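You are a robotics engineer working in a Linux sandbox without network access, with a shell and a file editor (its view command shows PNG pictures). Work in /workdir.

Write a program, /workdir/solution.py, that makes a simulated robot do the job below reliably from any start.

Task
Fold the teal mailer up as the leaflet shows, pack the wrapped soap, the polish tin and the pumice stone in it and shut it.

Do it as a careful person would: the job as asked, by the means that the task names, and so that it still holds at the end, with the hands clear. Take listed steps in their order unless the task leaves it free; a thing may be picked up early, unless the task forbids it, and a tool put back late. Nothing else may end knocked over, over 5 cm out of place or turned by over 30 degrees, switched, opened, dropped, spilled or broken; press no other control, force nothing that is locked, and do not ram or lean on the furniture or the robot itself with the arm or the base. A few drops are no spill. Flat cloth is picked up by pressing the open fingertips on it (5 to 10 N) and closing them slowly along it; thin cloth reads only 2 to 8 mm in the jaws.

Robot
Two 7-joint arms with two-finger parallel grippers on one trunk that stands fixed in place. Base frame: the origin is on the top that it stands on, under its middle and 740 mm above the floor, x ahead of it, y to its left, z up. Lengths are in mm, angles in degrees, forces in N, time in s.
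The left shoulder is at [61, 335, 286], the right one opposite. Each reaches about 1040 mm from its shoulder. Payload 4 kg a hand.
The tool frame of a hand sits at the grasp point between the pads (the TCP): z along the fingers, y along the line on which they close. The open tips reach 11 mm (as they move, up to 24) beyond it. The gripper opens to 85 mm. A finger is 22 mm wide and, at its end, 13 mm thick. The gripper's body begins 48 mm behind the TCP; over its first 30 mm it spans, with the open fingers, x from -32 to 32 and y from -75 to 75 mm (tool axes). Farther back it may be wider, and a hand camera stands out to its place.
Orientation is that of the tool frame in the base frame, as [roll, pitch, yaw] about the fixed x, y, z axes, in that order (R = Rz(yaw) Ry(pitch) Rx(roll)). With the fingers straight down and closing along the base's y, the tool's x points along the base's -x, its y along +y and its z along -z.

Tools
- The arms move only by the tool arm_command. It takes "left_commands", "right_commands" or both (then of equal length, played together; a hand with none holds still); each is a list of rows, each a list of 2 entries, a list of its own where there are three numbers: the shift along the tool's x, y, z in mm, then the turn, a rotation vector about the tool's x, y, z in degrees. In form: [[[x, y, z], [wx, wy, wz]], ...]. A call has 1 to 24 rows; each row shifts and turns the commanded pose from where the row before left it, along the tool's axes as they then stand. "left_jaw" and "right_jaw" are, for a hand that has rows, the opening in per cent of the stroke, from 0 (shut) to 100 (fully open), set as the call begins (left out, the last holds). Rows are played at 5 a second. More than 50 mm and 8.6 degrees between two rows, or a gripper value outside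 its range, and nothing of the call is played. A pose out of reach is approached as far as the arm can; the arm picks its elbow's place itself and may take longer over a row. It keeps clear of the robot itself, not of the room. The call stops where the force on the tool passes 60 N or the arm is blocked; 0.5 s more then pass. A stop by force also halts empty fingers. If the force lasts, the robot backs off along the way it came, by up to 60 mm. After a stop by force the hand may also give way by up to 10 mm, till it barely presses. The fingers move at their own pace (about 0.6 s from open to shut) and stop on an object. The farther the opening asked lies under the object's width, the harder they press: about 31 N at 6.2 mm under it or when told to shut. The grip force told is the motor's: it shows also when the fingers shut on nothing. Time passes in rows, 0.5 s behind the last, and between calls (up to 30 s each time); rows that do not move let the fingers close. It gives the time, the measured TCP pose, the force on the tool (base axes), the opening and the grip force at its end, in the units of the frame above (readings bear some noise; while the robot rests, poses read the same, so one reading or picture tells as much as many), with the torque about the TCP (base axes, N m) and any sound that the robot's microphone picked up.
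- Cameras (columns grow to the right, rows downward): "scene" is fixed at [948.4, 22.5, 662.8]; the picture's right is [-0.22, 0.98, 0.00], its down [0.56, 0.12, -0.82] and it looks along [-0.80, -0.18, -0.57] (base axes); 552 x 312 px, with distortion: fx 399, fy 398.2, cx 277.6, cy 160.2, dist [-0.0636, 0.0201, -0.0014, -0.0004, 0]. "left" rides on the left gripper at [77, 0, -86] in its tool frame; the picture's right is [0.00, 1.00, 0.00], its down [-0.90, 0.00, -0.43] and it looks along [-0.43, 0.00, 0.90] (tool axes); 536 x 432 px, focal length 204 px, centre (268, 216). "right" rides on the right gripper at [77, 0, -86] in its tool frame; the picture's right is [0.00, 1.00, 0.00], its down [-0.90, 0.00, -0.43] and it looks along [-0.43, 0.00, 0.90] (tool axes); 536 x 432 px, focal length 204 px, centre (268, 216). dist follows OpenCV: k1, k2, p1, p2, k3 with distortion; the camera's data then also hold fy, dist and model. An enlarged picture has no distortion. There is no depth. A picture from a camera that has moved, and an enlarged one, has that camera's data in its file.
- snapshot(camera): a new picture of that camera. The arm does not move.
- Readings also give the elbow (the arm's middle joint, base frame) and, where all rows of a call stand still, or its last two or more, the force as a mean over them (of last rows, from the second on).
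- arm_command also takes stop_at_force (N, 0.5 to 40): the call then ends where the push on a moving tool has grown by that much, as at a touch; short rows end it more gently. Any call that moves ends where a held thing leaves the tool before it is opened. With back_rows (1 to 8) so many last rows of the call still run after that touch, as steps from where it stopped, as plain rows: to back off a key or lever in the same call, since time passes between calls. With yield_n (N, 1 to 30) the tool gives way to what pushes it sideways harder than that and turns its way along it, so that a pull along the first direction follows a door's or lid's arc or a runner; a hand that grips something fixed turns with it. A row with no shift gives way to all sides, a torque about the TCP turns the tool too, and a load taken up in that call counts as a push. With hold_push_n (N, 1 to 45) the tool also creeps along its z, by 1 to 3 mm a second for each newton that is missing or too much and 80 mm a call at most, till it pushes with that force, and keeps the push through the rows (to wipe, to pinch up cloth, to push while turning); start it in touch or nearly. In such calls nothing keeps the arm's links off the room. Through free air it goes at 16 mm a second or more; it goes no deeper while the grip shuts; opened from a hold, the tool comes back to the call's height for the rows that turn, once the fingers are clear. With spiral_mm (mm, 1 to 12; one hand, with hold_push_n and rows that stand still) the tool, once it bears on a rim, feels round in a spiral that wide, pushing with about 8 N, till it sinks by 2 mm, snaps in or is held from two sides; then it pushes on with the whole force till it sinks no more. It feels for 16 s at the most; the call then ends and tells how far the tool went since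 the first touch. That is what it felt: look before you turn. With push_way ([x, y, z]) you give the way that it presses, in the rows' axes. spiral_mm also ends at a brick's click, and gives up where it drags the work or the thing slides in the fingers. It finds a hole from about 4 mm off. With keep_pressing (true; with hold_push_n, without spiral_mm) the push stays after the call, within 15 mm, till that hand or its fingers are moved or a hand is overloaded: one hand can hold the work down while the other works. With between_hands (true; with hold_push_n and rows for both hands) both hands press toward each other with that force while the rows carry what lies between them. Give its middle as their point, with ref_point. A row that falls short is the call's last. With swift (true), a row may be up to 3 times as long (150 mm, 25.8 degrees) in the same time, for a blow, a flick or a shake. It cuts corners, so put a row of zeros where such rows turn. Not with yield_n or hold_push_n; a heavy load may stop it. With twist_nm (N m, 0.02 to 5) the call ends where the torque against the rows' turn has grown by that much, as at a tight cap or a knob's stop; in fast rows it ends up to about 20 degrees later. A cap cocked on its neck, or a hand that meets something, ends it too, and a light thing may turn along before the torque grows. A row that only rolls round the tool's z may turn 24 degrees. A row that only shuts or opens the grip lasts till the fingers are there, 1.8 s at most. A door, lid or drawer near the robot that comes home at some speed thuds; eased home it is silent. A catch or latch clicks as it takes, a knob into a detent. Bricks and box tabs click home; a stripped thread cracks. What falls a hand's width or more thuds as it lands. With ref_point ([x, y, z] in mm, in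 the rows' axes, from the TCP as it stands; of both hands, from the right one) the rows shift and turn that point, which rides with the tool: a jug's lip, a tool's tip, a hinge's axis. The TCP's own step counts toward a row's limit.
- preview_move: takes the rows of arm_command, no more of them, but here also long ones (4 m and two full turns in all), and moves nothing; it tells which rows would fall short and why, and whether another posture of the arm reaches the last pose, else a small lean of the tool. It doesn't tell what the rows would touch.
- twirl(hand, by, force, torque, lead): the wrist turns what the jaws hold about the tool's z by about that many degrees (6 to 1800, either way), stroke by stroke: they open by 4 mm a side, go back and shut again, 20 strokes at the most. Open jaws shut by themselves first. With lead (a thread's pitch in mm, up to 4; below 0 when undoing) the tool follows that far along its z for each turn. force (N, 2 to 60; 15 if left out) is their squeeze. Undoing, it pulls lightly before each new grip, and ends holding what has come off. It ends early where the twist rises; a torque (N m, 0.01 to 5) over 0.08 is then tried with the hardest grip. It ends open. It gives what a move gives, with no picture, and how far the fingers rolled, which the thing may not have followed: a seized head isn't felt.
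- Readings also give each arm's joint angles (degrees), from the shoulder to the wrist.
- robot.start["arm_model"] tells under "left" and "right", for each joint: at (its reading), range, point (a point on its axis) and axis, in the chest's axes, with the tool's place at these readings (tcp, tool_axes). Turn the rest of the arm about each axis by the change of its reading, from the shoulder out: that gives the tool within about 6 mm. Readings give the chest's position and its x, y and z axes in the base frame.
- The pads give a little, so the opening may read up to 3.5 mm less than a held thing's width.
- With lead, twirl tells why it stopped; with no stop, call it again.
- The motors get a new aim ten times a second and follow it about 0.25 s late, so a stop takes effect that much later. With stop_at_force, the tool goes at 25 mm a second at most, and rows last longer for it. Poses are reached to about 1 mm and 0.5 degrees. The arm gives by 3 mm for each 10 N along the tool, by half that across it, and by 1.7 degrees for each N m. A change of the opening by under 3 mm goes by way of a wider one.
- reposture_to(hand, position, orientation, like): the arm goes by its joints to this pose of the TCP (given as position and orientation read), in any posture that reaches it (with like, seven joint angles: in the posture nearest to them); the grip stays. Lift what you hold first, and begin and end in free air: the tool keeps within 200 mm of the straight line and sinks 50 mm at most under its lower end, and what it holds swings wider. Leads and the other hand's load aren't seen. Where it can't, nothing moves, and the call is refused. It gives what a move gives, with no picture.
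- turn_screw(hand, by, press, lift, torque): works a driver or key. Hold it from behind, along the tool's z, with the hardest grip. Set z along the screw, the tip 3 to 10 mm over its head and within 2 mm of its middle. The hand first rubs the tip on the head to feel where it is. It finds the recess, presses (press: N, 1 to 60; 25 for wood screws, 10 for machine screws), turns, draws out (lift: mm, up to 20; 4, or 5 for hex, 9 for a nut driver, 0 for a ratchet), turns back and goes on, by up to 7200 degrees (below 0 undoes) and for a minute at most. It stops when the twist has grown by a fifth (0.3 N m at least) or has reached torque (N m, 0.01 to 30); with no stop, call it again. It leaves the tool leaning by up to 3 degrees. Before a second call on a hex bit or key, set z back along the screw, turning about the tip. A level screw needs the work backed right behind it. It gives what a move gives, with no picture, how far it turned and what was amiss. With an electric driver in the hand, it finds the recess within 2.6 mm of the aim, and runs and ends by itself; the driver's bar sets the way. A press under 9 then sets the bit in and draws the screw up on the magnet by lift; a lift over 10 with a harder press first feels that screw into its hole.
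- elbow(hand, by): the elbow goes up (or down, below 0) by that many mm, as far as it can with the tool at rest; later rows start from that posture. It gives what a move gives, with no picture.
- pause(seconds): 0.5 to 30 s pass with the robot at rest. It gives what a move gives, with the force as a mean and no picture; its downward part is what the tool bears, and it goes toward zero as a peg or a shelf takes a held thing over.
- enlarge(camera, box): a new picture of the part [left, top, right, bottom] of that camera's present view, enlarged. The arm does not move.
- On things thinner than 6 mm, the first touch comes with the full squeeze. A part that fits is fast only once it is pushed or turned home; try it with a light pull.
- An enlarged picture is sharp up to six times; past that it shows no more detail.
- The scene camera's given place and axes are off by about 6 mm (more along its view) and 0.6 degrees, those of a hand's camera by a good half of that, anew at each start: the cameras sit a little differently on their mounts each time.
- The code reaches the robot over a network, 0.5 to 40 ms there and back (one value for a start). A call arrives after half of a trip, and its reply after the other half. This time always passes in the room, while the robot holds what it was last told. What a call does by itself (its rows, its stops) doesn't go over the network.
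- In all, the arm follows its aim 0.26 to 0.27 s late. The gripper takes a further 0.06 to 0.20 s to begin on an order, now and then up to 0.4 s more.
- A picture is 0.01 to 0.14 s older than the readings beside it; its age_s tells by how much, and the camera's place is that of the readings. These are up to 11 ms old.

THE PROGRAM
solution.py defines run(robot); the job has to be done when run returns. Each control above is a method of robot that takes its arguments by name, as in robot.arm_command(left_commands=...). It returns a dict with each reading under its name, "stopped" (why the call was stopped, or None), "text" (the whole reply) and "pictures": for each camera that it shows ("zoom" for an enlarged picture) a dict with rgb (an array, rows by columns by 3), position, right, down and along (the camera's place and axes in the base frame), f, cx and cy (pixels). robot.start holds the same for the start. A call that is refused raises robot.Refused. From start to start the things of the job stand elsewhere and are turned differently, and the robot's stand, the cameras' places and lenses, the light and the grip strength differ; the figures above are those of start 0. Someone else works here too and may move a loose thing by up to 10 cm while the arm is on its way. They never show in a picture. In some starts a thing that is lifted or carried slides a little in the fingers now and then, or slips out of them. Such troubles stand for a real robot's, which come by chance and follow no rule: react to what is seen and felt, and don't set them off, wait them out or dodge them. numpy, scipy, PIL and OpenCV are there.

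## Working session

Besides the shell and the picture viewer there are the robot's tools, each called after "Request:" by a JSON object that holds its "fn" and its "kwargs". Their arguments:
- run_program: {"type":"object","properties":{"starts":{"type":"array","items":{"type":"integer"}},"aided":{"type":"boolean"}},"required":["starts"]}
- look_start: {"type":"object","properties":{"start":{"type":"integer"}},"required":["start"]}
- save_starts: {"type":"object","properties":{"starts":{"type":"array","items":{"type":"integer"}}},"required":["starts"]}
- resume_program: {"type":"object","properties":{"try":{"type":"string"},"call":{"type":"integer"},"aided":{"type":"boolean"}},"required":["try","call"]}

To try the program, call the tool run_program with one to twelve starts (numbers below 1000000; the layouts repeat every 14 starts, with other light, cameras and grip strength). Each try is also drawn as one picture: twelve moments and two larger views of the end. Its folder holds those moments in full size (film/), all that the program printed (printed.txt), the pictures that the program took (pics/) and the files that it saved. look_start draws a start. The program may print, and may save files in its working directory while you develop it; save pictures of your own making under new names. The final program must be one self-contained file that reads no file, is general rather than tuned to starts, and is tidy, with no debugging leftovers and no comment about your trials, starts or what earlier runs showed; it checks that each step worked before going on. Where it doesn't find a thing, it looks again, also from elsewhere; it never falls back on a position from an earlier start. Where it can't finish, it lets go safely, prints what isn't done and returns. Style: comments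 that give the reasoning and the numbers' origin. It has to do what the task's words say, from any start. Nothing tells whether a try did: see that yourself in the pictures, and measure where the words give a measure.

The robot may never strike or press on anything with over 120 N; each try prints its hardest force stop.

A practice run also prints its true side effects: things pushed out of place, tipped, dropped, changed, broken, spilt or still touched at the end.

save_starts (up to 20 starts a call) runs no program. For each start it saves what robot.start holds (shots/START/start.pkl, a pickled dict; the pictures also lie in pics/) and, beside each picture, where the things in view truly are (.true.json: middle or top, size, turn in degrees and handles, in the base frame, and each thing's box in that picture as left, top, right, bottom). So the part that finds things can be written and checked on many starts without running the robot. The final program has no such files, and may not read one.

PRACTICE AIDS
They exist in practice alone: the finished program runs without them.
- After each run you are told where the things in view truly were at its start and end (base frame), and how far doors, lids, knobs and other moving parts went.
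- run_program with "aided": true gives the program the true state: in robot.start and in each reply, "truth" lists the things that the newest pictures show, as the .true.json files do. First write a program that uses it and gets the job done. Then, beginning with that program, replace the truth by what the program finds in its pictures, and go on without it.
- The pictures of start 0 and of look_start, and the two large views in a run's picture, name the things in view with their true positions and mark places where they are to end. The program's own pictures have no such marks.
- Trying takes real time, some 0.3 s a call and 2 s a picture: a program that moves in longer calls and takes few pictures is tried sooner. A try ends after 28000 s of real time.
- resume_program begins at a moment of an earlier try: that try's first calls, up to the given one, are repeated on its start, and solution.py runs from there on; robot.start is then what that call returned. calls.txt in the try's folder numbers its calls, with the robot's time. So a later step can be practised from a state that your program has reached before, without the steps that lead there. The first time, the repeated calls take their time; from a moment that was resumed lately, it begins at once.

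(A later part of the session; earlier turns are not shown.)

```bash
cd /workdir; ls; wc -l src/* dev/*; cat mk; cat src/geo.py
```

```text
__pycache__
dev
mk
mont.py
pics
runs
shots
solution.py
src
start0
  170 src/geo.py
  185 src/plan.py
  173 src/rig.py
  162 src/steps.py
   28 dev/chk.py
   25 dev/dbg.py
   14 dev/gv.py
  172 dev/lib.py
   25 dev/maps.py
    7 dev/off.py
    8 dev/rect.py
   12 dev/t1.py
   22 dev/t10.py
   14 dev/t2.py
   24 dev/t3.py
   11 dev/t4.py
   19 dev/t5.py
   14 dev/t6.py
   34 dev/t7.py
   15 dev/t8.py
   14 dev/t9.py
 1148 total
#!/bin/bash
cat src/geo.py src/rig.py src/plan.py dev/dbg.py src/steps.py "$@" > solution.py && python3 -m py_compile solution.py && echo built
import itertools

import cv2
import numpy as np
from scipy import ndimage, optimize
from scipy.spatial.transform import Rotation

U, V, Z = np.eye(3)
HANDS = ("left", "right")


def sn(a):
    return np.sin(np.radians(a))


def cs(a):
    return np.cos(np.radians(a))


def unit(v):
    return np.asarray(v, float) / np.linalg.norm(v)


def rot(axis, deg):
    x, y, z = unit(axis)
    k = np.array([[0, -z, y], [z, 0, -x], [-y, x, 0]])
    return np.eye(3) + sn(deg) * k + (1 - cs(deg)) * k @ k


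def wrap(deg):
    return (deg + 180) % 360 - 180


def other(hand):
    return HANDS[hand == "left"]


class Frame:
    """A place and a turn on the bench."""

    def __init__(self, x, y, yaw):
        self.c, self.yaw, self.R = np.array([x, y, 0.0]), yaw, rot(Z, yaw)

    def out(self, p):
        return np.asarray(p, float) @ self.R.T + self.c

    def inv(self, p):
        return (np.asarray(p, float) - self.c) @ self.R

    def pose(self, pose):
        return self.out(pose[0]), self.R @ pose[1]

    def local(self, pose):
        return self.inv(pose[0]), self.R.T @ pose[1]


# ---------------------------------------------------------------- the mailer
def mirrored(half):
    return half + [(-u, v) for u, v in half[::-1]]


# name: (parent, point on the crease, axis of the fold, outline)
PANELS = {
    "floor": (None, (0, 0), U, mirrored([(103.5, -56.5), (103.5, 56.5)])),
    "front": ("floor", (0, -56.5), -U, mirrored([(11, -116.5), (100, -116.5), (100, -56.5)])),
    "back": ("floor", (0, 56.5), U, mirrored([(100, 56.5), (100, 117.5)])),
    "lid": ("back", (0, 117.5), U, mirrored([(92, 117.5), (92, 226.5)])),
    "tuck": ("lid", (0, 226.5), U, mirrored([(87, 226.5), (87, 268), (83, 277), (75, 280.5)])),
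}
for _s in (1, -1):
    _ear = [(100, 59.5), (151, 59.5), (151, 98), (126, 112.5), (100, 114)]
    for _name, _parent, _u, _outline in (
        ("front ear", "front", 100, [(u, -v) for u, v in _ear]),
        ("back ear", "back", 100, _ear),
        ("outer", "floor", 103.5, [(103.5, -57), (164, -57), (164, 57), (103.5, 57)]),
        ("top", ("outer", _s), 164, [(164, -55), (170.5, -53), (170.5, 53), (164, 55)]),
        ("inner", ("top", _s), 170.5, [(170.5, -53), (229, -50), (229, 50), (170.5, 53)]),
        ("wing", "lid", 92, [(92, 120), (108, 124), (126, 141), (143, 166), (143, 201), (92, 219)]),
    ):
        PANELS[_name, _s] = (_parent, (_s * _u, 0), -_s * V, [(_s * u, v) for u, v in _outline])


def along_outline(corners, step):
    corners = np.asarray(corners, float)
    return np.vstack([np.linspace(a, b, max(1, int(np.linalg.norm(b - a) / step)), endpoint=False)
                      for a, b in zip(corners, np.roll(corners, -1, 0))])


def fill(corners, step):
    poly = np.asarray(corners, np.float32)
    grid = itertools.product(*[np.arange(a + step / 2, b, step) for a, b in zip(poly.min(0), poly.max(0))])
    inside = [p for p in grid if cv2.pointPolygonTest(poly, (float(p[0]), float(p[1])), False) > 0]
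    return np.vstack([along_outline(corners, step / 2)] + inside)


def lifted(points, z):
    points = np.asarray(points, float)
    return np.concatenate([points, np.full(points.shape[:-1] + (1,), z)], -1)


PANEL_POINTS = {name: lifted(fill(panel[3], 14), 1.5) for name, panel in PANELS.items()}


def placed(name, folds):
    """(R, t) that carries a panel from the flat blank to where the fold angles put it."""
    parent, pivot, axis, _ = PANELS[name]
    if parent is None:
        return np.eye(3), np.zeros(3)
    R, t = placed(parent, folds)
    pivot = np.array([*pivot, 1.5])
    Q = R @ rot(axis, folds.get(name, 0))
    return Q, R @ pivot + t - Q @ pivot


def card(folds, names=PANELS):
    out = []
    for name in names:
        R, t = placed(name, folds)
        out.append(PANEL_POINTS[name] @ R.T + t)
    return np.vstack(out)


# --------------------------------------------------------------- the gripper
def tip_z(width):
    """How far the tips reach beyond the TCP: they swing on 57 mm links."""
    return np.sqrt(57.15 ** 2 - (width / 2 - 5.5) ** 2) - 32.9


def tool(camera, forward=0, side=0):
    """Fingers down, camera toward that azimuth; then the wrist leans to -v and to +u."""
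    x = np.array([cs(camera), sn(camera), 0])
    return rot(U, forward) @ rot(V, side) @ np.column_stack([x, np.cross(-Z, x), -Z])


def tips_at(point, R, width):
    """The pose that puts the middle between the fingertips on a point."""
    return np.asarray(point, float) - R[:, 2] * tip_z(width), R


def pad_at(point, R, width, toward):
    """The pose that puts the tip of one pad, the one on the side `toward`, on a point."""
    return tips_at(np.asarray(point, float) - R[:, 1] * np.sign(R[:, 1] @ toward) * width / 2, R, width)


def hull(width):
    """The hand as boxes (x0, x1, y0, y1, z0, z1) in the tool frame; the first four are the fingers."""
    h, t = width / 2, tip_z(width)
    half = [(-11, 11, h, h + 6, t - 37, t), (-11, 11, h, h + 13, t - 44, t - 7),
            (-9, 9, h + 10, h + 31, t - 57, t - 44), (-15, 15, 0.6 * h + 2, h + 13, -48, t - 44),
            (-19, 19, 0, 0.6 * h + 20, -70, -48), (-16, 16, 57, 75, -92, -35), (-14, 14, 30, 60, -92, -78)]
    boxes = [b for x0, x1, y0, y1, z0, z1 in half for b in ((x0, x1, y0, y1, z0, z1), (x0, x1, -y1, -y0, z0, z1))]
    return np.array(boxes + [(-30, 30, -30, 30, -75, -48), (-38, 38, -38, 38, -150, -75), (-58, -38, -14, 14, -115, -75),
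                             (38, 91, -13, 13, -108, -72), (38, 85, -43, 43, -165, -130), (-44, 44, -44, 44, -340, -150)], float)


def gap(pose, boxes, points):
    """Least distance from points to the boxes of a hand; below 0 inside."""
    p = (points - pose[0]) @ pose[1]
    p = p[(abs(p[:, :2]).max(1) < 140) & (p[:, 2] < 70)]
    if not len(p):
        return 50.0
    d = np.maximum(boxes[:, None, 0::2] - p, p - boxes[:, None, 1::2])
    return float((np.linalg.norm(np.maximum(d, 0), axis=2) + np.minimum(d.max(2), 0)).min())


def skin(pose, boxes):
    """Corners and edge points of a hand's boxes."""
    f = np.array(list(itertools.product((0, 1), (0, 1), (0, .5, 1))) + [(.5, 0, 1), (.5, 1, 1), (0, .5, 1), (1, .5, 1)])
    p = boxes[:, None, 0::2] + f * (boxes[:, None, 1::2] - boxes[:, None, 0::2])
    return p.reshape(-1, 3) @ pose[1].T + pose[0]
```

```bash
cd /workdir; cat src/rig.py; cat src/plan.py
```

```text
# ------------------------------------------------------------------ the arms
class Failed(Exception):
    """A step did not work."""


class Arm:
    """Kinematics of one arm, from the model that the robot gives."""
    UPPER, FORE, HAND = 421, 314, 310  # shoulder to elbow to wrist to TCP

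    def __init__(self, start, hand):
        model = start["arm_model"][hand]
        axes, chest = np.array(start["chest axes"], float).T, np.array(start["chest position"], float)
        self.at = np.array(model["at"], float)
        self.low, self.high = np.array(model["range"], float).T
        self.points = np.array(model["point"]) @ axes.T + chest
        self.axes = np.array(model["axis"]) @ axes.T
        self.tcp, self.tool = axes @ model["tcp"] + chest, axes @ np.array(model["tool_axes"]).T
        self.foot = np.array([*self.points[0][:2], 0])
        self.shoulder = self.foot + Z * self.points[1][2]

    def forward(self, q):
        R, t, points, axes = np.eye(3), np.zeros(3), [], []
        for point, axis, turn in zip(self.points, self.axes, q - self.at):
            points.append(R @ point + t)
            axes.append(R @ axis)
            R = R @ rot(axis, turn)
            t = points[-1] - R @ point
        return R @ self.tcp + t, R @ self.tool, np.array(points), np.array(axes)

    def posture(self, pose):
        """Joint angles that reach a pose with the elbow high and the joints clear of their stops."""
        elbow = self.joints(pose)[0]

        def error(q):
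            p, R, points, _ = self.forward(q)
            turn = Rotation.from_matrix(R.T @ pose[1]).as_rotvec()
            return np.r_[p - pose[0], 300 * turn, 0.03 * (points[3] - elbow), 0.02 * q]

        seeds = [[q1, 30, 0, 100, 0, 50, q7] for q1 in (-60, 60) for q7 in (-120, 0, 120)]
        fits = [optimize.least_squares(error, q, bounds=(self.low + 3, self.high - 3), max_nfev=40) for q in seeds]
        return min(fits, key=lambda fit: fit.cost).x

    def joints(self, pose):
        """Elbow and wrist for a pose, with the elbow at its highest."""
        wrist = pose[0] - self.HAND * pose[1][:, 2]
        span = np.linalg.norm(wrist - self.shoulder)
        ahead = (wrist - self.shoulder) / span
        along = min(self.UPPER, (self.UPPER ** 2 - self.FORE ** 2 + span ** 2) / (2 * span))
        return self.shoulder + along * ahead + np.sqrt(self.UPPER ** 2 - along ** 2) * unit(Z - ahead * ahead[2]), wrist

    def links(self, pose):
        """Points along the middle of the arm, from the shoulder to the gripper's body."""
        chain = [self.shoulder, *self.joints(pose), pose[0] - 150 * pose[1][:, 2]]
        return np.vstack([np.linspace(a, b, n) for a, b, n in zip(chain, chain[1:], (9, 8, 4))])

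    def slack(self, pose):
        """How far a pose is from the arm's limits, in mm or half degrees; below 0 out of reach.

        The elbow's stop keeps the wrist 245 mm from the shoulder, the wrist bends by 117 degrees, and
        the last joint has its stop where the camera points to the inside of that bend."""
        elbow, wrist = self.joints(pose)
        span = np.linalg.norm(wrist - self.shoulder)
        fore = unit(wrist - elbow) @ pose[1]
        bend = np.degrees(np.arccos(np.clip(fore[2], -1, 1)))
        back = (self.shoulder - wrist) * (1, 1, 0) @ pose[1] / span
        inside = -fore[:2] + 0.15 * back[:2]
        roll = abs(np.degrees(np.arctan2(inside[1], inside[0])))
        return min(span - 258, 722 - span, 2 * (110 - bend), roll - 15)


def between(start, path, mm, deg):
    """Poses along a path, no more than so many mm and degrees apart."""
    (p, R), out = start, []
    for q, Q in path:
        turn = Rotation.from_matrix(R.T @ Q).as_rotvec()
        n = max(1, int(np.ceil(max(np.linalg.norm(q - p) / mm, np.degrees(np.linalg.norm(turn)) / deg) - 1e-6)))
        out += [(p + (q - p) * i / n, R @ Rotation.from_rotvec(turn * i / n).as_matrix()) for i in range(1, n + 1)]
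        p, R = q, Q
    return out


def as_rows(start, poses):
    return [[(R.T @ (q - p)).tolist(), Rotation.from_matrix(R.T @ Q).as_rotvec(degrees=True).tolist()]
            for (p, R), (q, Q) in zip([start] + poses, poses)]


def shifted(pose, by):
    return pose[0] + by, pose[1]


class Rig:
    """The robot, driven by poses in the base frame."""

    def __init__(self, robot):
        self.robot, self.now = robot, robot.start
        self.arms = {hand: Arm(robot.start, hand) for hand in HANDS}
        self.aim = {hand: self.pose(hand) for hand in HANDS}
        self.heard = ""

    def pose(self, hand):
        turn = Rotation.from_euler("xyz", self.now[hand + "_orientation"], degrees=True)
        return np.array(self.now[hand + "_position"], float), turn.as_matrix()

    def force(self, hand):
        return np.array(self.now[hand + "_ft_force"], float)

    def width(self, hand):
        return self.now[hand + "_width"]

    def call(self, name, **arguments):
        self.now = getattr(self.robot, name)(**arguments)
        self.heard += self.now["text"]
        return self.now

    def move(self, paths, mm=45, deg=8, jaws=None, **options):
        """Follows a path with one hand or both; `jaws` are openings in mm. False if it was stopped."""
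        poses = {hand: between(self.aim[hand], path, mm, deg) for hand, path in paths.items()}
        count = max(map(len, poses.values()))
        poses = {hand: p + p[-1:] * (count - len(p)) for hand, p in poses.items()}
        jaws = {hand + "_jaw": float(np.clip(width / 0.85, 0, 100)) for hand, width in (jaws or {}).items()}
        for first in range(0, count, 24):
            part = {hand: p[first:first + 24] for hand, p in poses.items()}
            rows = {hand + "_commands": as_rows(self.aim[hand], p) for hand, p in part.items()}
            stopped = self.call("arm_command", **rows, **jaws, **options)["stopped"]
            self.aim.update({hand: p[-1] for hand, p in part.items()})
            if stopped or "out of reach" in self.now["text"]:
                print("   ", stopped or [line for line in self.now["text"].split("\n") if "reach" in line])
                self.aim = {hand: self.pose(hand) for hand in HANDS}
                if stopped and "held thing" in stopped:
                    # Spread fingers that come off the card read like a grip that lets go.
                    row = first + int(stopped.split("row ")[1].split()[0]) - 1
                    return self.move({hand: p[row:] for hand, p in poses.items()}, mm, deg, **options)
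                return False
            jaws = {}
        return True

    def shift(self, hand, by, **options):
        return self.move({hand: [shifted(self.aim[hand], by)]}, **options)

    def jaws(self, hand, width, rows=3):
        return self.move({hand: [self.aim[hand]] * rows}, jaws={hand: width})

    def reaches(self, hand, path):
        """Asks the robot whether its arm can follow a path from where it is."""
        poses = between(self.aim[hand], path, 1000, 100)
        poses = [poses[i] for i in np.unique(np.linspace(0, len(poses) - 1, 24).round().astype(int))]
        text = self.robot.preview_move(**{hand + "_commands": as_rows(self.aim[hand], poses)})["text"]
        if "fall short" in text:
            print("   ", text)
        return "fall short" not in text

    def settle(self, hand, pose):
        """In free air: takes out what a stop has left between the aim and the real pose."""
        for _ in range(3):
            p, R = self.pose(hand)
            if np.linalg.norm(p - pose[0]) < 2.2 and Rotation.from_matrix(R.T @ pose[1]).magnitude() < np.radians(1.1):
                return True
            self.aim[hand] = p, R
            self.move({hand: [pose]})
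        return False

    def unwind(self, hand):
        """Turns the hand till its last joint is in the middle of its range, and lifts the elbow."""
        arm, q = self.arms[hand], np.array(self.now[hand + "_joint angles"])
        p, R = self.aim[hand]
        needed = -q[6] * np.sign(arm.forward(q)[3][6][2])
        outward = p - arm.shoulder
        turn = np.degrees(np.arctan2(outward[1], outward[0]) - np.arctan2(R[1, 0], R[0, 0]))
        turn = needed + wrap(turn - needed)
        self.move({hand: [(p, rot(Z, turn * i / 4) @ R) for i in range(1, 5)]})
        self.call("elbow", hand=hand, by=300)


# ------------------------------------------------- choosing poses that have room
def column(centre, radius, top, step=16):
    a, z = np.meshgrid(np.arange(0, 360, step * 57 / radius), np.arange(0, top + 1, step))
    return np.column_stack([centre[0] + radius * cs(a.ravel()), centre[1] + radius * sn(a.ravel()), z.ravel()])


def shortfall(margin, wanted):
    """Cost of a margin: none from `wanted` on, endless below 0."""
    return np.inf if margin < 0 else max(0.0, 1 - margin / wanted) ** 2


def nearest(a, b):
    return float(np.sqrt(((a[:, None] - b) ** 2).sum(2).min()))


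class Option:
    """One way to do a step with one hand: its poses (mailer frame), each with the opening and the folds there."""

    def __init__(self, hand, cost, frames, **details):
        self.hand, self.cost, self.frames = hand, cost, frames
        self.__dict__.update(details)


class Space:
    """What stands where, and how the hands get past it."""

    def __init__(self, rig):
        self.rig, self.M, self.folds = rig, None, {}
        plate = np.array(list(itertools.product(range(0, 76, 15), (-28, 0, 28), (55, 90))), float)
        self.robot_points = np.vstack([column((0, 0), 50, 55), column((0, 0), 22, 700, 24), plate]
                                      + [column(arm.foot, 50, 330, 22) for arm in rig.arms.values()])
        self.clutter = np.zeros((0, 3))

    def surroundings(self, hand, pose, width, fingers=False):
        """Cost of a base-frame pose from the arm's limits, the robot's own parts, the bench and what stands on it."""
        arm, boxes = self.rig.arms[hand], hull(width)
        cost = shortfall(arm.slack(pose), 30)
        if cost < np.inf:
            cost += shortfall(gap(pose, boxes, self.robot_points) - 12, 25)
            cost += shortfall(gap(pose, boxes, self.clutter) - 2, 15)
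            cost += shortfall(skin(pose, boxes[0 if fingers else 4:])[:, 2].min() - 4, 10)
            cost += shortfall(np.hypot(*arm.links(pose)[:, :2].T).min() - 85, 40)
        return cost

    def apart(self, hand, pose, width, pose2, width2):
        """Cost of the two arms' nearness; their links are 46 mm in radius."""
        a, b = self.rig.arms[hand].links(pose), self.rig.arms[other(hand)].links(pose2)
        links = min(nearest(a[:-3], b), nearest(a, b[:-3]))
        cost = shortfall(links - 110, 50)
        if cost < np.inf and nearest(np.vstack([a[-4:], pose[0]]), np.vstack([b[-4:], pose2[0]])) < 240:
            hands = min(gap(pose, hull(width), skin(pose2, hull(width2))), gap(pose2, hull(width2), skin(pose, hull(width))))
            cost += shortfall(hands - 6, 20)
        return cost

    def rate(self, option, M, cards=None, give=0):
        """Cost of an option by itself. The card may be pushed aside by `give` mm."""
        worst = 0
        if min(self.rig.arms[option.hand].slack(M.pose(frame[0])) for frame in option.frames) < 0:
            return np.inf
        for pose, width, folds in option.frames:
            points = card({**self.folds, **folds}) if cards is None else cards
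            cost = shortfall(gap(pose, hull(width)[4:], points) - 1.5 + give, 5 + give)
            if cost < np.inf:
                cost += self.surroundings(option.hand, M.pose(pose), width)
            worst = max(worst, cost)
            if worst == np.inf:
                break
        return option.cost + worst

    def ranked(self, options, M, keep=25, **how):
        rated = []
        for option in sorted(options, key=lambda o: o.cost):
            if len(rated) >= keep and option.cost > sorted(c for c, _ in rated)[keep - 1]:
                break
            cost = self.rate(option, M, **how)
            if cost < np.inf:
                rated.append((cost, option))
        return sorted(rated, key=lambda r: r[0])[:keep]

    def best_pair(self, works, holds, M=None, give=0, extra=None):
        """The cheapest working and holding option that go together, as (cost, work, hold)."""
        M, best = M or self.M, (np.inf, None, None)
        for hand in HANDS:
            mine = self.ranked([o for o in works if o.hand == hand], M, give=give)
            if not mine:
                continue
            swept = np.vstack([card({**self.folds, **folds}) for _, _, folds in mine[0][1].frames])
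            theirs = self.ranked([o for o in holds if o.hand != hand], M, keep=60, cards=np.unique(swept.round(), axis=0))
            pairs = [(a + b + (extra(w, h) if extra else 0), w, h) for a, w in mine for b, h in theirs]
            for cost, work, hold in sorted(pairs, key=lambda p: p[0]):
                if cost >= best[0]:
                    break
                held, held_width, _ = hold.frames[0]
                worst = 0
                for pose, width, _ in work.frames[::-1]:
                    worst = max(worst, self.apart(hand, M.pose(pose), width, M.pose(held), held_width))
                    if cost + worst >= best[0]:
                        break
                else:
                    best = cost + worst, work, hold
        return best

    def free(self, hand, path, width, points):
        """Whether a hand gets along a path in free air. Where it starts or ends close to things, it may stay as close."""
        rig, partner = self.rig, other(hand)
        poses = between(rig.aim[hand], path, 35, 12)
        arm, boxes = rig.arms[hand], hull(width)
        ends = [rig.aim[hand], path[-1]]
        if min(arm.slack(pose) for pose in poses) < min(0, arm.slack(ends[0])):
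            return False
        close = [min(15, gap(pose, boxes, points) - 1) for pose in ends]
        for pose in poses:
            away = [np.linalg.norm(pose[0] - end[0]) for end in ends]
            if gap(pose, boxes, points) < min(15, *[c + max(0, a - 100) / 4 for c, a in zip(close, away)]):
                return False
            if np.hypot(*arm.links(pose)[:, :2].T).min() < 80:
                return False
            if self.apart(hand, pose, width, rig.aim[partner], rig.width(partner)) == np.inf:
                return False
        return True

    def ways(self, start, goal):
        """Paths from one pose to another: draw back, cross over at some height, come in."""
        def azimuth(R):
            level = R[:, 0] - R[:, 2] * R[2, 0] / (R[2, 2] - 1)
            return np.degrees(np.arctan2(level[1], level[0]))

        def raised(pose, height, along):
            way = unit(Z - along * (pose[1][:, 2] + Z))
            return shifted(pose, way * max(0, height - pose[0][2]) / way[2])

        yield [goal]
        first, turn = azimuth(start[1]), wrap(azimuth(goal[1]) - azimuth(start[1]))
        out = self.M.R @ -V if self.M else U
        for ahead, height, back, into in itertools.product((0, 100, 200), (130, 200, 270, 330), (1, 0), (1, 0)):
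            a, b = raised(start, height, back), raised(goal, height, into)
            for by in (None, turn, turn - 360 * np.sign(turn)):
                if by is None:
                    middle = [between(a, [b], 1e4, 1e4)[0]] if not ahead else None
                    if middle:
                        yield [a, b, goal]
                    continue
                yield [a] + [(a[0] + (b[0] - a[0]) * t + out * ahead * np.sin(np.pi * t), tool(first + by * t))
                             for t in (0.25, 0.5, 0.75)] + [b, goal]

    def travel(self, hand, goal, width=None, then=()):
        """Takes a hand through free air to a base-frame pose, from which it can follow `then`."""
        rig = self.rig
        points = np.vstack([self.robot_points, self.clutter] + ([self.M.out(card(self.folds))] if self.M else []))
        widest = rig.width(hand) if width is None else width
        refused = 0
        for path in self.ways(rig.aim[hand], goal):
            if refused < 4 and self.free(hand, path, widest, points):
                if rig.reaches(hand, path + list(then)):
                    rig.move({hand: path}, jaws=None if width is None else {hand: width})
                    if not rig.settle(hand, goal):
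                        raise Failed("the arm was held up on its way")
                    return
                refused += 1
        raise Failed(f"the {hand} hand finds no way")

    def make_way(self, hand, poses):
        """Parks a hand, unless it is clear of the base-frame poses that the other one is about to take."""
        rig = self.rig

        def crowding(pose):
            return max(self.apart(hand, pose, 85, p, 85) for p in poses)

        if crowding(rig.aim[hand]) == 0 and rig.aim[hand][0][2] > 100:
            return
        shoulder, spots = rig.arms[hand].shoulder, []
        points = self.M.out(card(self.folds))
        for bearing, far, z in itertools.product(range(-75, 76, 15), (330, 430, 530), (240, 320)):
            pose = shoulder * (1, 1, 0) + (far * cs(bearing), far * sn(bearing), z), tool(bearing)
            cost = self.surroundings(hand, pose, 85) + shortfall(gap(pose, hull(85), points) - 20, 30)
            if cost < np.inf:
                spots.append((cost + 3 * crowding(pose) + np.linalg.norm(pose[0] - rig.aim[hand][0]) / 1000, pose))
        for cost, pose in sorted(spots, key=lambda s: s[0])[:5]:
            try:
                return self.travel(hand, pose)
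            except Failed:
                continue
        raise Failed(f"the {hand} hand finds no place to wait")
```

```bash
cd /workdir; cat src/steps.py; cat dev/dbg.py; cat dev/t9.py; cat dev/t10.py; cat dev/off.py
```

```text
# ------------------------------------------------------------------ the steps
def arc(angle, radius, behind=1.5):
    """(outward, up) from a crease of a point on the outer face of a panel folded by that angle."""
    return radius * cs(angle) + behind * sn(angle), 1.5 + radius * sn(angle) - behind * cs(angle)


def grid(**choices):
    return [dict(zip(choices, values)) for values in itertools.product(*choices.values())]


class Folder(Space):
    def log(self, hand, tag, *keys):
        g = self.rig
        p, R = self.M.local(g.pose(hand))
        print(tag, hand[0], p + R[:, 2] * tip_z(g.width(hand)), "F", g.force(hand) @ self.M.R, "w", g.width(hand), ab(g.now, *keys))

    def see(self):
        self.M = true_frame(self.rig.now) or self.M

    def poses(self, frames):
        return [self.M.pose(frame[0]) for frame in frames]

    def run(self, hand, frames, mm=4, deg=3, keys=(), parts=1, **options):
        for part in np.array_split(np.arange(len(frames)), parts):
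            self.rig.move({hand: self.poses([frames[i] for i in part])}, mm=mm, deg=deg, **options)
            self.log(hand, f"{frames[part[-1]][2]}", *keys)

    def come(self, option, lead=15):
        """Brings a hand to just before the first pose of an option."""
        poses = self.poses(option.frames)
        before = shifted(poses[0], Z * lead)
        self.travel(option.hand, before, option.frames[0][1], then=poses)

    # ---- holding
    def presses(self):
        return [Option(o["hand"], (o["forward"] + abs(o["side"]) + abs(o["u"]) + 2 * (o["v"] - 22)) / 100,
                       [(tips_at((o["u"], o["v"], 3), tool(o["camera"], o["forward"], o["side"]), 0), 0, {})], **{"u": o["u"], "o": o})
                for o in grid(hand=HANDS, u=(-70, -45, -20, 20, 45, 70), v=(22, 35), camera=(-90, -45, -135, 0, 180, 90),
                              forward=(0, 15, 30), side=(-30, -15, 0, 15, 30))]

    def press(self, hold, force=44):
        g, hand = self.rig, hold.hand
        self.come(hold, 20)
        pose = self.poses(hold.frames)[0]
        low = skin(pose, hull(0)[:4])[:, 2].min()
        g.move({hand: [shifted(pose, Z * (3 - low - 5))]}, mm=4)
        for _ in range(3):
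            missing = force - g.force(hand)[2]
            if missing > 4:
                g.shift(hand, -Z * min(missing, 30) * 0.33)
        self.log(hand, "press")

    def pinches(self, places=(-60, -30, 0, 30, 60)):
        return [Option(o["hand"], abs(o["side"]) / 100 + (0.3 if abs(o["u"]) < 20 else 0),
                       [(tips_at((o["u"], -56.5, 20 + 11 * abs(sn(o["side"]))), tool(o["camera"], 0, o["side"]), 3), 3, {"front": 90})], u=o["u"], o=o)
                for o in grid(hand=HANDS, u=places, camera=(0, 180), side=(-40, -30, -15, 0, 15, 30, 40))]

    def pinch(self, hold):
        g, hand = self.rig, hold.hand
        pose = self.poses(hold.frames)[0]
        self.travel(hand, shifted(pose, -pose[1][:, 2] * 60), 35, then=[pose])
        g.move({hand: [pose]}, mm=15)
        g.jaws(hand, 0, 4)
        self.log(hand, "pinch", "fw")

    def let_go(self, hand, width=30):
        g = self.rig
        g.jaws(hand, width, 2)
        g.shift(hand, -g.aim[hand][1][:, 2] * 70, mm=20)

    def carry(self, hand, to):
        g = self.rig
        here = g.aim[hand]
        there = to.pose(self.M.local(here))
        g.move({hand: [shifted(here, 3 * Z), shifted(there, 3 * Z), there]}, mm=12, deg=3)
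        self.M = to
        self.log(hand, "carried", "fw")

    # ---- lifting a flat panel
    def bite(self, hand, outside, inside, inward, force):
        """Presses a pad against the edge of a flat panel. Gives the travel that it took beyond `inside`."""
        g = self.rig
        g.move({hand: [self.M.pose(outside[0])] * 3}, mm=6)
        way, idle = self.M.R @ inward, g.force(hand)
        off = -2
        for _ in range(6):
            g.move({hand: [shifted(self.M.pose(inside[0]), way * off)] * 3}, mm=4)
            missing = force + (g.force(hand) - idle) @ way
            self.log(hand, f"bite {off:.1f} {missing:.1f}")
            if missing < 1.5:
                return inward * off
            off += min(3, 0.5 * missing)
        raise Failed("no edge was felt")

    # ---- front wall
    def front_options(self):
        options = []
        for o in grid(hand=HANDS, u=(-70, -40, 40, 70), camera=(0, 180), side=(-15, 0, 15), forward=(5, 25)):
            def frame(angle, radius=None, o=o):
                out, up = arc(angle, radius or np.interp(angle, (0, 60, 120), (55, 46, 45)))
                R = tool(o["camera"], np.interp(angle, (30, 100), (5, o["forward"])), o["side"])
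                up += 11 * abs(sn(o["side"])) - np.interp(angle, (0, 10), (1, 0))
                return pad_at((o["u"], -56.5 - out, up), R, 48, -V), 48, {"front": angle}
            frames = [frame(0, 68)] + [frame(a) for a in (0, 15, 30, 50, 70, 90, 110, 130, 145, 160)]
            options.append(Option(o["hand"], abs(o["side"]) / 30 + o["forward"] / 100, frames, u=o["u"], frame=frame, o=o))
        return options

    def fold_front(self):
        g = self.rig
        cost, work, hold = self.best_pair(self.front_options(), self.presses(), extra=lambda w, h: abs(w.u - h.u) / 150)
        print("front", round(cost, 2), work.o, hold.o)
        hand = work.hand
        self.make_way(hand, self.poses(hold.frames))
        self.press(hold)
        self.come(work)
        off = self.bite(hand, work.frames[0], work.frame(0, 54), V, 13)
        self.run(hand, [(shifted(work.frame(a, 54)[0], off), 0, a) for a in (10, 20, 30, 38)], mm=2.2, keys=["fw"])
        self.run(hand, [work.frame(30, 62), work.frame(6, 64)], mm=8, keys=["fw"])
        self.run(hand, [work.frame(8)] + work.frames[2:], mm=5, parts=2, keys=["fw"])
        g.call("pause", seconds=9)
        self.log(hand, "held", "fw")
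        self.run(hand, [work.frame(a) for a in (130, 100, 80)], mm=12, keys=["fw"])
        g.move({hand: [shifted(g.aim[hand], Z * 50)], hold.hand: [shifted(g.aim[hold.hand], Z * 30)]}, mm=15)
        self.folds["front"] = 86
        self.log(hand, "done", "fw")

    # ---- back wall
    def lifts(self):
        options = []
        for hold in self.pinches():
            for lean in (0.25,):
                p, R = hold.frames[0][0]
                hinge = np.array([p[0], -56.5, 1.5])
                frames = [((hinge + 113 * (V - cs(a) * V + sn(a) * Z) + rot(U, -lean * a) @ (p - hinge), rot(U, -lean * a) @ R), 3, {"front": 90})
                          for a in (0, 15, 30, 45, 60, 75)]
                options.append(Option(hold.hand, hold.cost + 0.7 - lean, frames, u=hold.u, o=(hold.o, lean)))
        return options

    def back_presses(self):
        return [Option(o["hand"], (abs(o["side"]) + abs(o["forward"])) / 100,
                       [(tips_at((o["u"], 88, 3), tool(o["camera"], o["forward"], o["side"]), 0), 0, {})], u=o["u"], o=o)
                for o in grid(hand=HANDS, u=(-80, -50, 50, 80), camera=(-90, -45, -135, 0, 180, 45, 135, 90),
                              forward=(-15, 0, 15), side=(-40, -20, 0, 20, 40))]

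    def crush_options(self):
        options = []
        for o in grid(hand=HANDS, s=(1, -1), camera=(0, 180), side=(0, 15, 30), forward=(0, 15)):
            R = tool(o["camera"], 0, o["s"] * o["side"])

            def hook(angle, behind=0, o=o):
                out, up = arc(angle, 156)
                Q = tool(o["camera"], o["forward"] * np.interp(angle, (40, 80), (1, 0)), o["s"] * o["side"])
                return pad_at((o["s"] * 116, 56.5 + out + behind, up - np.interp(angle, (30, 90), (22, 34))), Q, 60, V), 60, {"back": angle}

            def grip(angle, o=o, R=R):
                return (tips_at((o["s"] * 116, 56.5 + 61 * cs(angle), 61 * sn(angle) + 62), R, 3), 3,
                        {"back": angle, "lid": 90 - angle})
            frames = [hook(31, 18)] + [hook(a) for a in (33, 45, 60, 80)]
            options.append(Option(o["hand"], (o["side"] + o["forward"]) / 100, frames + [grip(90), grip(115)], s=o["s"], grip=grip, o=o))
        return options

import pickle
np.set_printoptions(precision=1, suppress=True, linewidth=200)
def st0(n): return pickle.load(open(f'/workdir/shots/{n}/start.pkl','rb'))
def truth(r,name):
    for t in r.get('truth') or []:
        if t['name']==name: return t
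def true_frame(r):
    t=truth(r,'teal mailer'); return t and Frame(*t['centre'][:2],t['yaw'])
def ab(r,*keys):
    a={''.join(w[0] for w in t['name'][12:].split()):t['now'] for t in r.get('truth') or [] if t['name'].startswith('teal mailer ') and 'now' in t}
    t=truth(r,'teal mailer')
    return (f"M={t['centre']},{t['yaw']},{t['tilt']} " if t else '')+' '.join(f"{k}={a.get(k)}" for k in keys)
def patch(robot,n):
    s=st0(n)
    for k in('arm_model','chest axes','chest position','pictures'):
        if not robot.start.get(k): robot.start[k]=s[k]
def zoom(robot,P,mm,cam='scene'):
    p=robot.start['pictures'][cam]; d=np.array(P)-p['position']; z=d@p['along']; x=p['cx']+p['f']*(d@p['right'])/z; y=p['cy']+p['f']*(d@p['down'])/z
    w=mm*p['f']/z; H,W=p['rgb'].shape[:2]; h=w*H/W
    return robot.enlarge(camera=cam,box=[int(max(0,x-w)),int(max(0,y-h)),int(min(W,x+w)),int(min(H,y+h))])
def swivel(g,h):
    a=g.arms[h]; e,w=a.joints(g.pose(h)); return round(float(np.linalg.norm(e-np.array(g.now[h+'_elbow']))))
def show(g,h,tag=''):
    print(tag,h,g.pose(h)[0],'err',g.pose(h)[0]-g.aim[h][0],'q',np.array(g.now[h+'_joint angles']).round(),'elbow off',swivel(g,h),'slack',round(g.arms[h].slack(g.pose(h))))
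def run(robot):
    g=Rig(robot); f=Folder(g); f.see()
    for h in HANDS: g.unwind(h)
    f.fold_front(); f.see()
    T=Frame(345,-64,90)
    c,lift,hold=f.best_pair(f.lifts(),f.back_presses(),T); print(round(c,2),lift.o,hold.o)
    A,B=lift.hand,hold.hand
    f.make_way(B,f.poses(lift.frames[:1])+[T.pose(lift.frames[0][0])])
    f.pinch(lift); f.carry(A,T); f.see()
    f.press(hold,30)
    f.run(A,lift.frames[1:],mm=8,parts=4,keys=['fw','bw','l']); g.call('pause',seconds=5); f.log(B,'B')
    f.run(A,lift.frames[-2::-1],mm=10,parts=2,keys=['fw','bw','l'])
    g.shift(B,Z*15,mm=5); g.shift(B,Z*50,mm=10);  f.log(B,'B','fw','bw','l')
    g.jaws(A,40); f.log(A,'A','fw','bw','l'); zoom(robot,f.M.out((0,50,20)),300)
def run(robot):
    patch(robot,3); g=Rig(robot); f=Folder(g); f.M=Frame(355,-63,90); f.folds={'front':87,'back':33}
    A,B='right','left'
    w=[o for o in f.crush_options() if o.o==dict(hand='left',s=1,camera=0,side=15,forward=0)][0]
    k='rlw'
    f.come(w,50); f.run(B,w.frames[:2],mm=15,keys=['bw','l',k])
    f.run(B,w.frames[2:5],mm=10,parts=3,keys=['bw','l',k])
    g.move({B:f.poses([w.grip(84)]*2)},mm=8,jaws={B:0}); f.log(B,'grip','bw','l',k)
    d=f.M.R@(0,55,0); g.move({h:[shifted(g.aim[h],d)] for h in HANDS},mm=12); f.M.c+=d; f.log(B,'back','bw','l',k)
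    f.run(B,[w.grip(90)],keys=['bw','l',k])
    dz=0
    for i in range(8):
        m=20-g.force(B)[2]
        if m<3: break
        g.shift(B,-Z*m*.28); dz-=m*.28; f.log(B,f'press {dz:.1f}','bw','l',k)
    G=lambda a:(shifted(w.grip(a)[0],Z*dz),0,a)
    f.run(B,[G(100),G(110),G(120)],keys=['bw','l',k],parts=3)
    f.let_go(A); g.shift(A,f.M.R@(0,-60,40)); f.log(B,'alone','fw','bw','l',k)
    for a in (130,140,146,150): f.run(B,[G(a)],keys=['bw','l',k,'rbe'])
    g.call('pause',seconds=8); f.log(B,'held','bw','l',k)
    f.run(B,[G(a) for a in (135,120,105)]+[w.grip(90)],mm=8,keys=['bw','l',k,'rbe'],parts=2)
    g.jaws(B,85); g.shift(B,Z*100); f.log(B,'free','fw','bw','l',k,'rbe'); zoom(robot,f.M.out((0,50,50)),300)
# offline planner harness
import sys,time
exec(open('/workdir/solution.py').read())
class Fake:
    def __init__(s,n): s.start=st0(n)
def make(n):
    g=Rig(Fake(n)); f=Folder(g); return g,f
```

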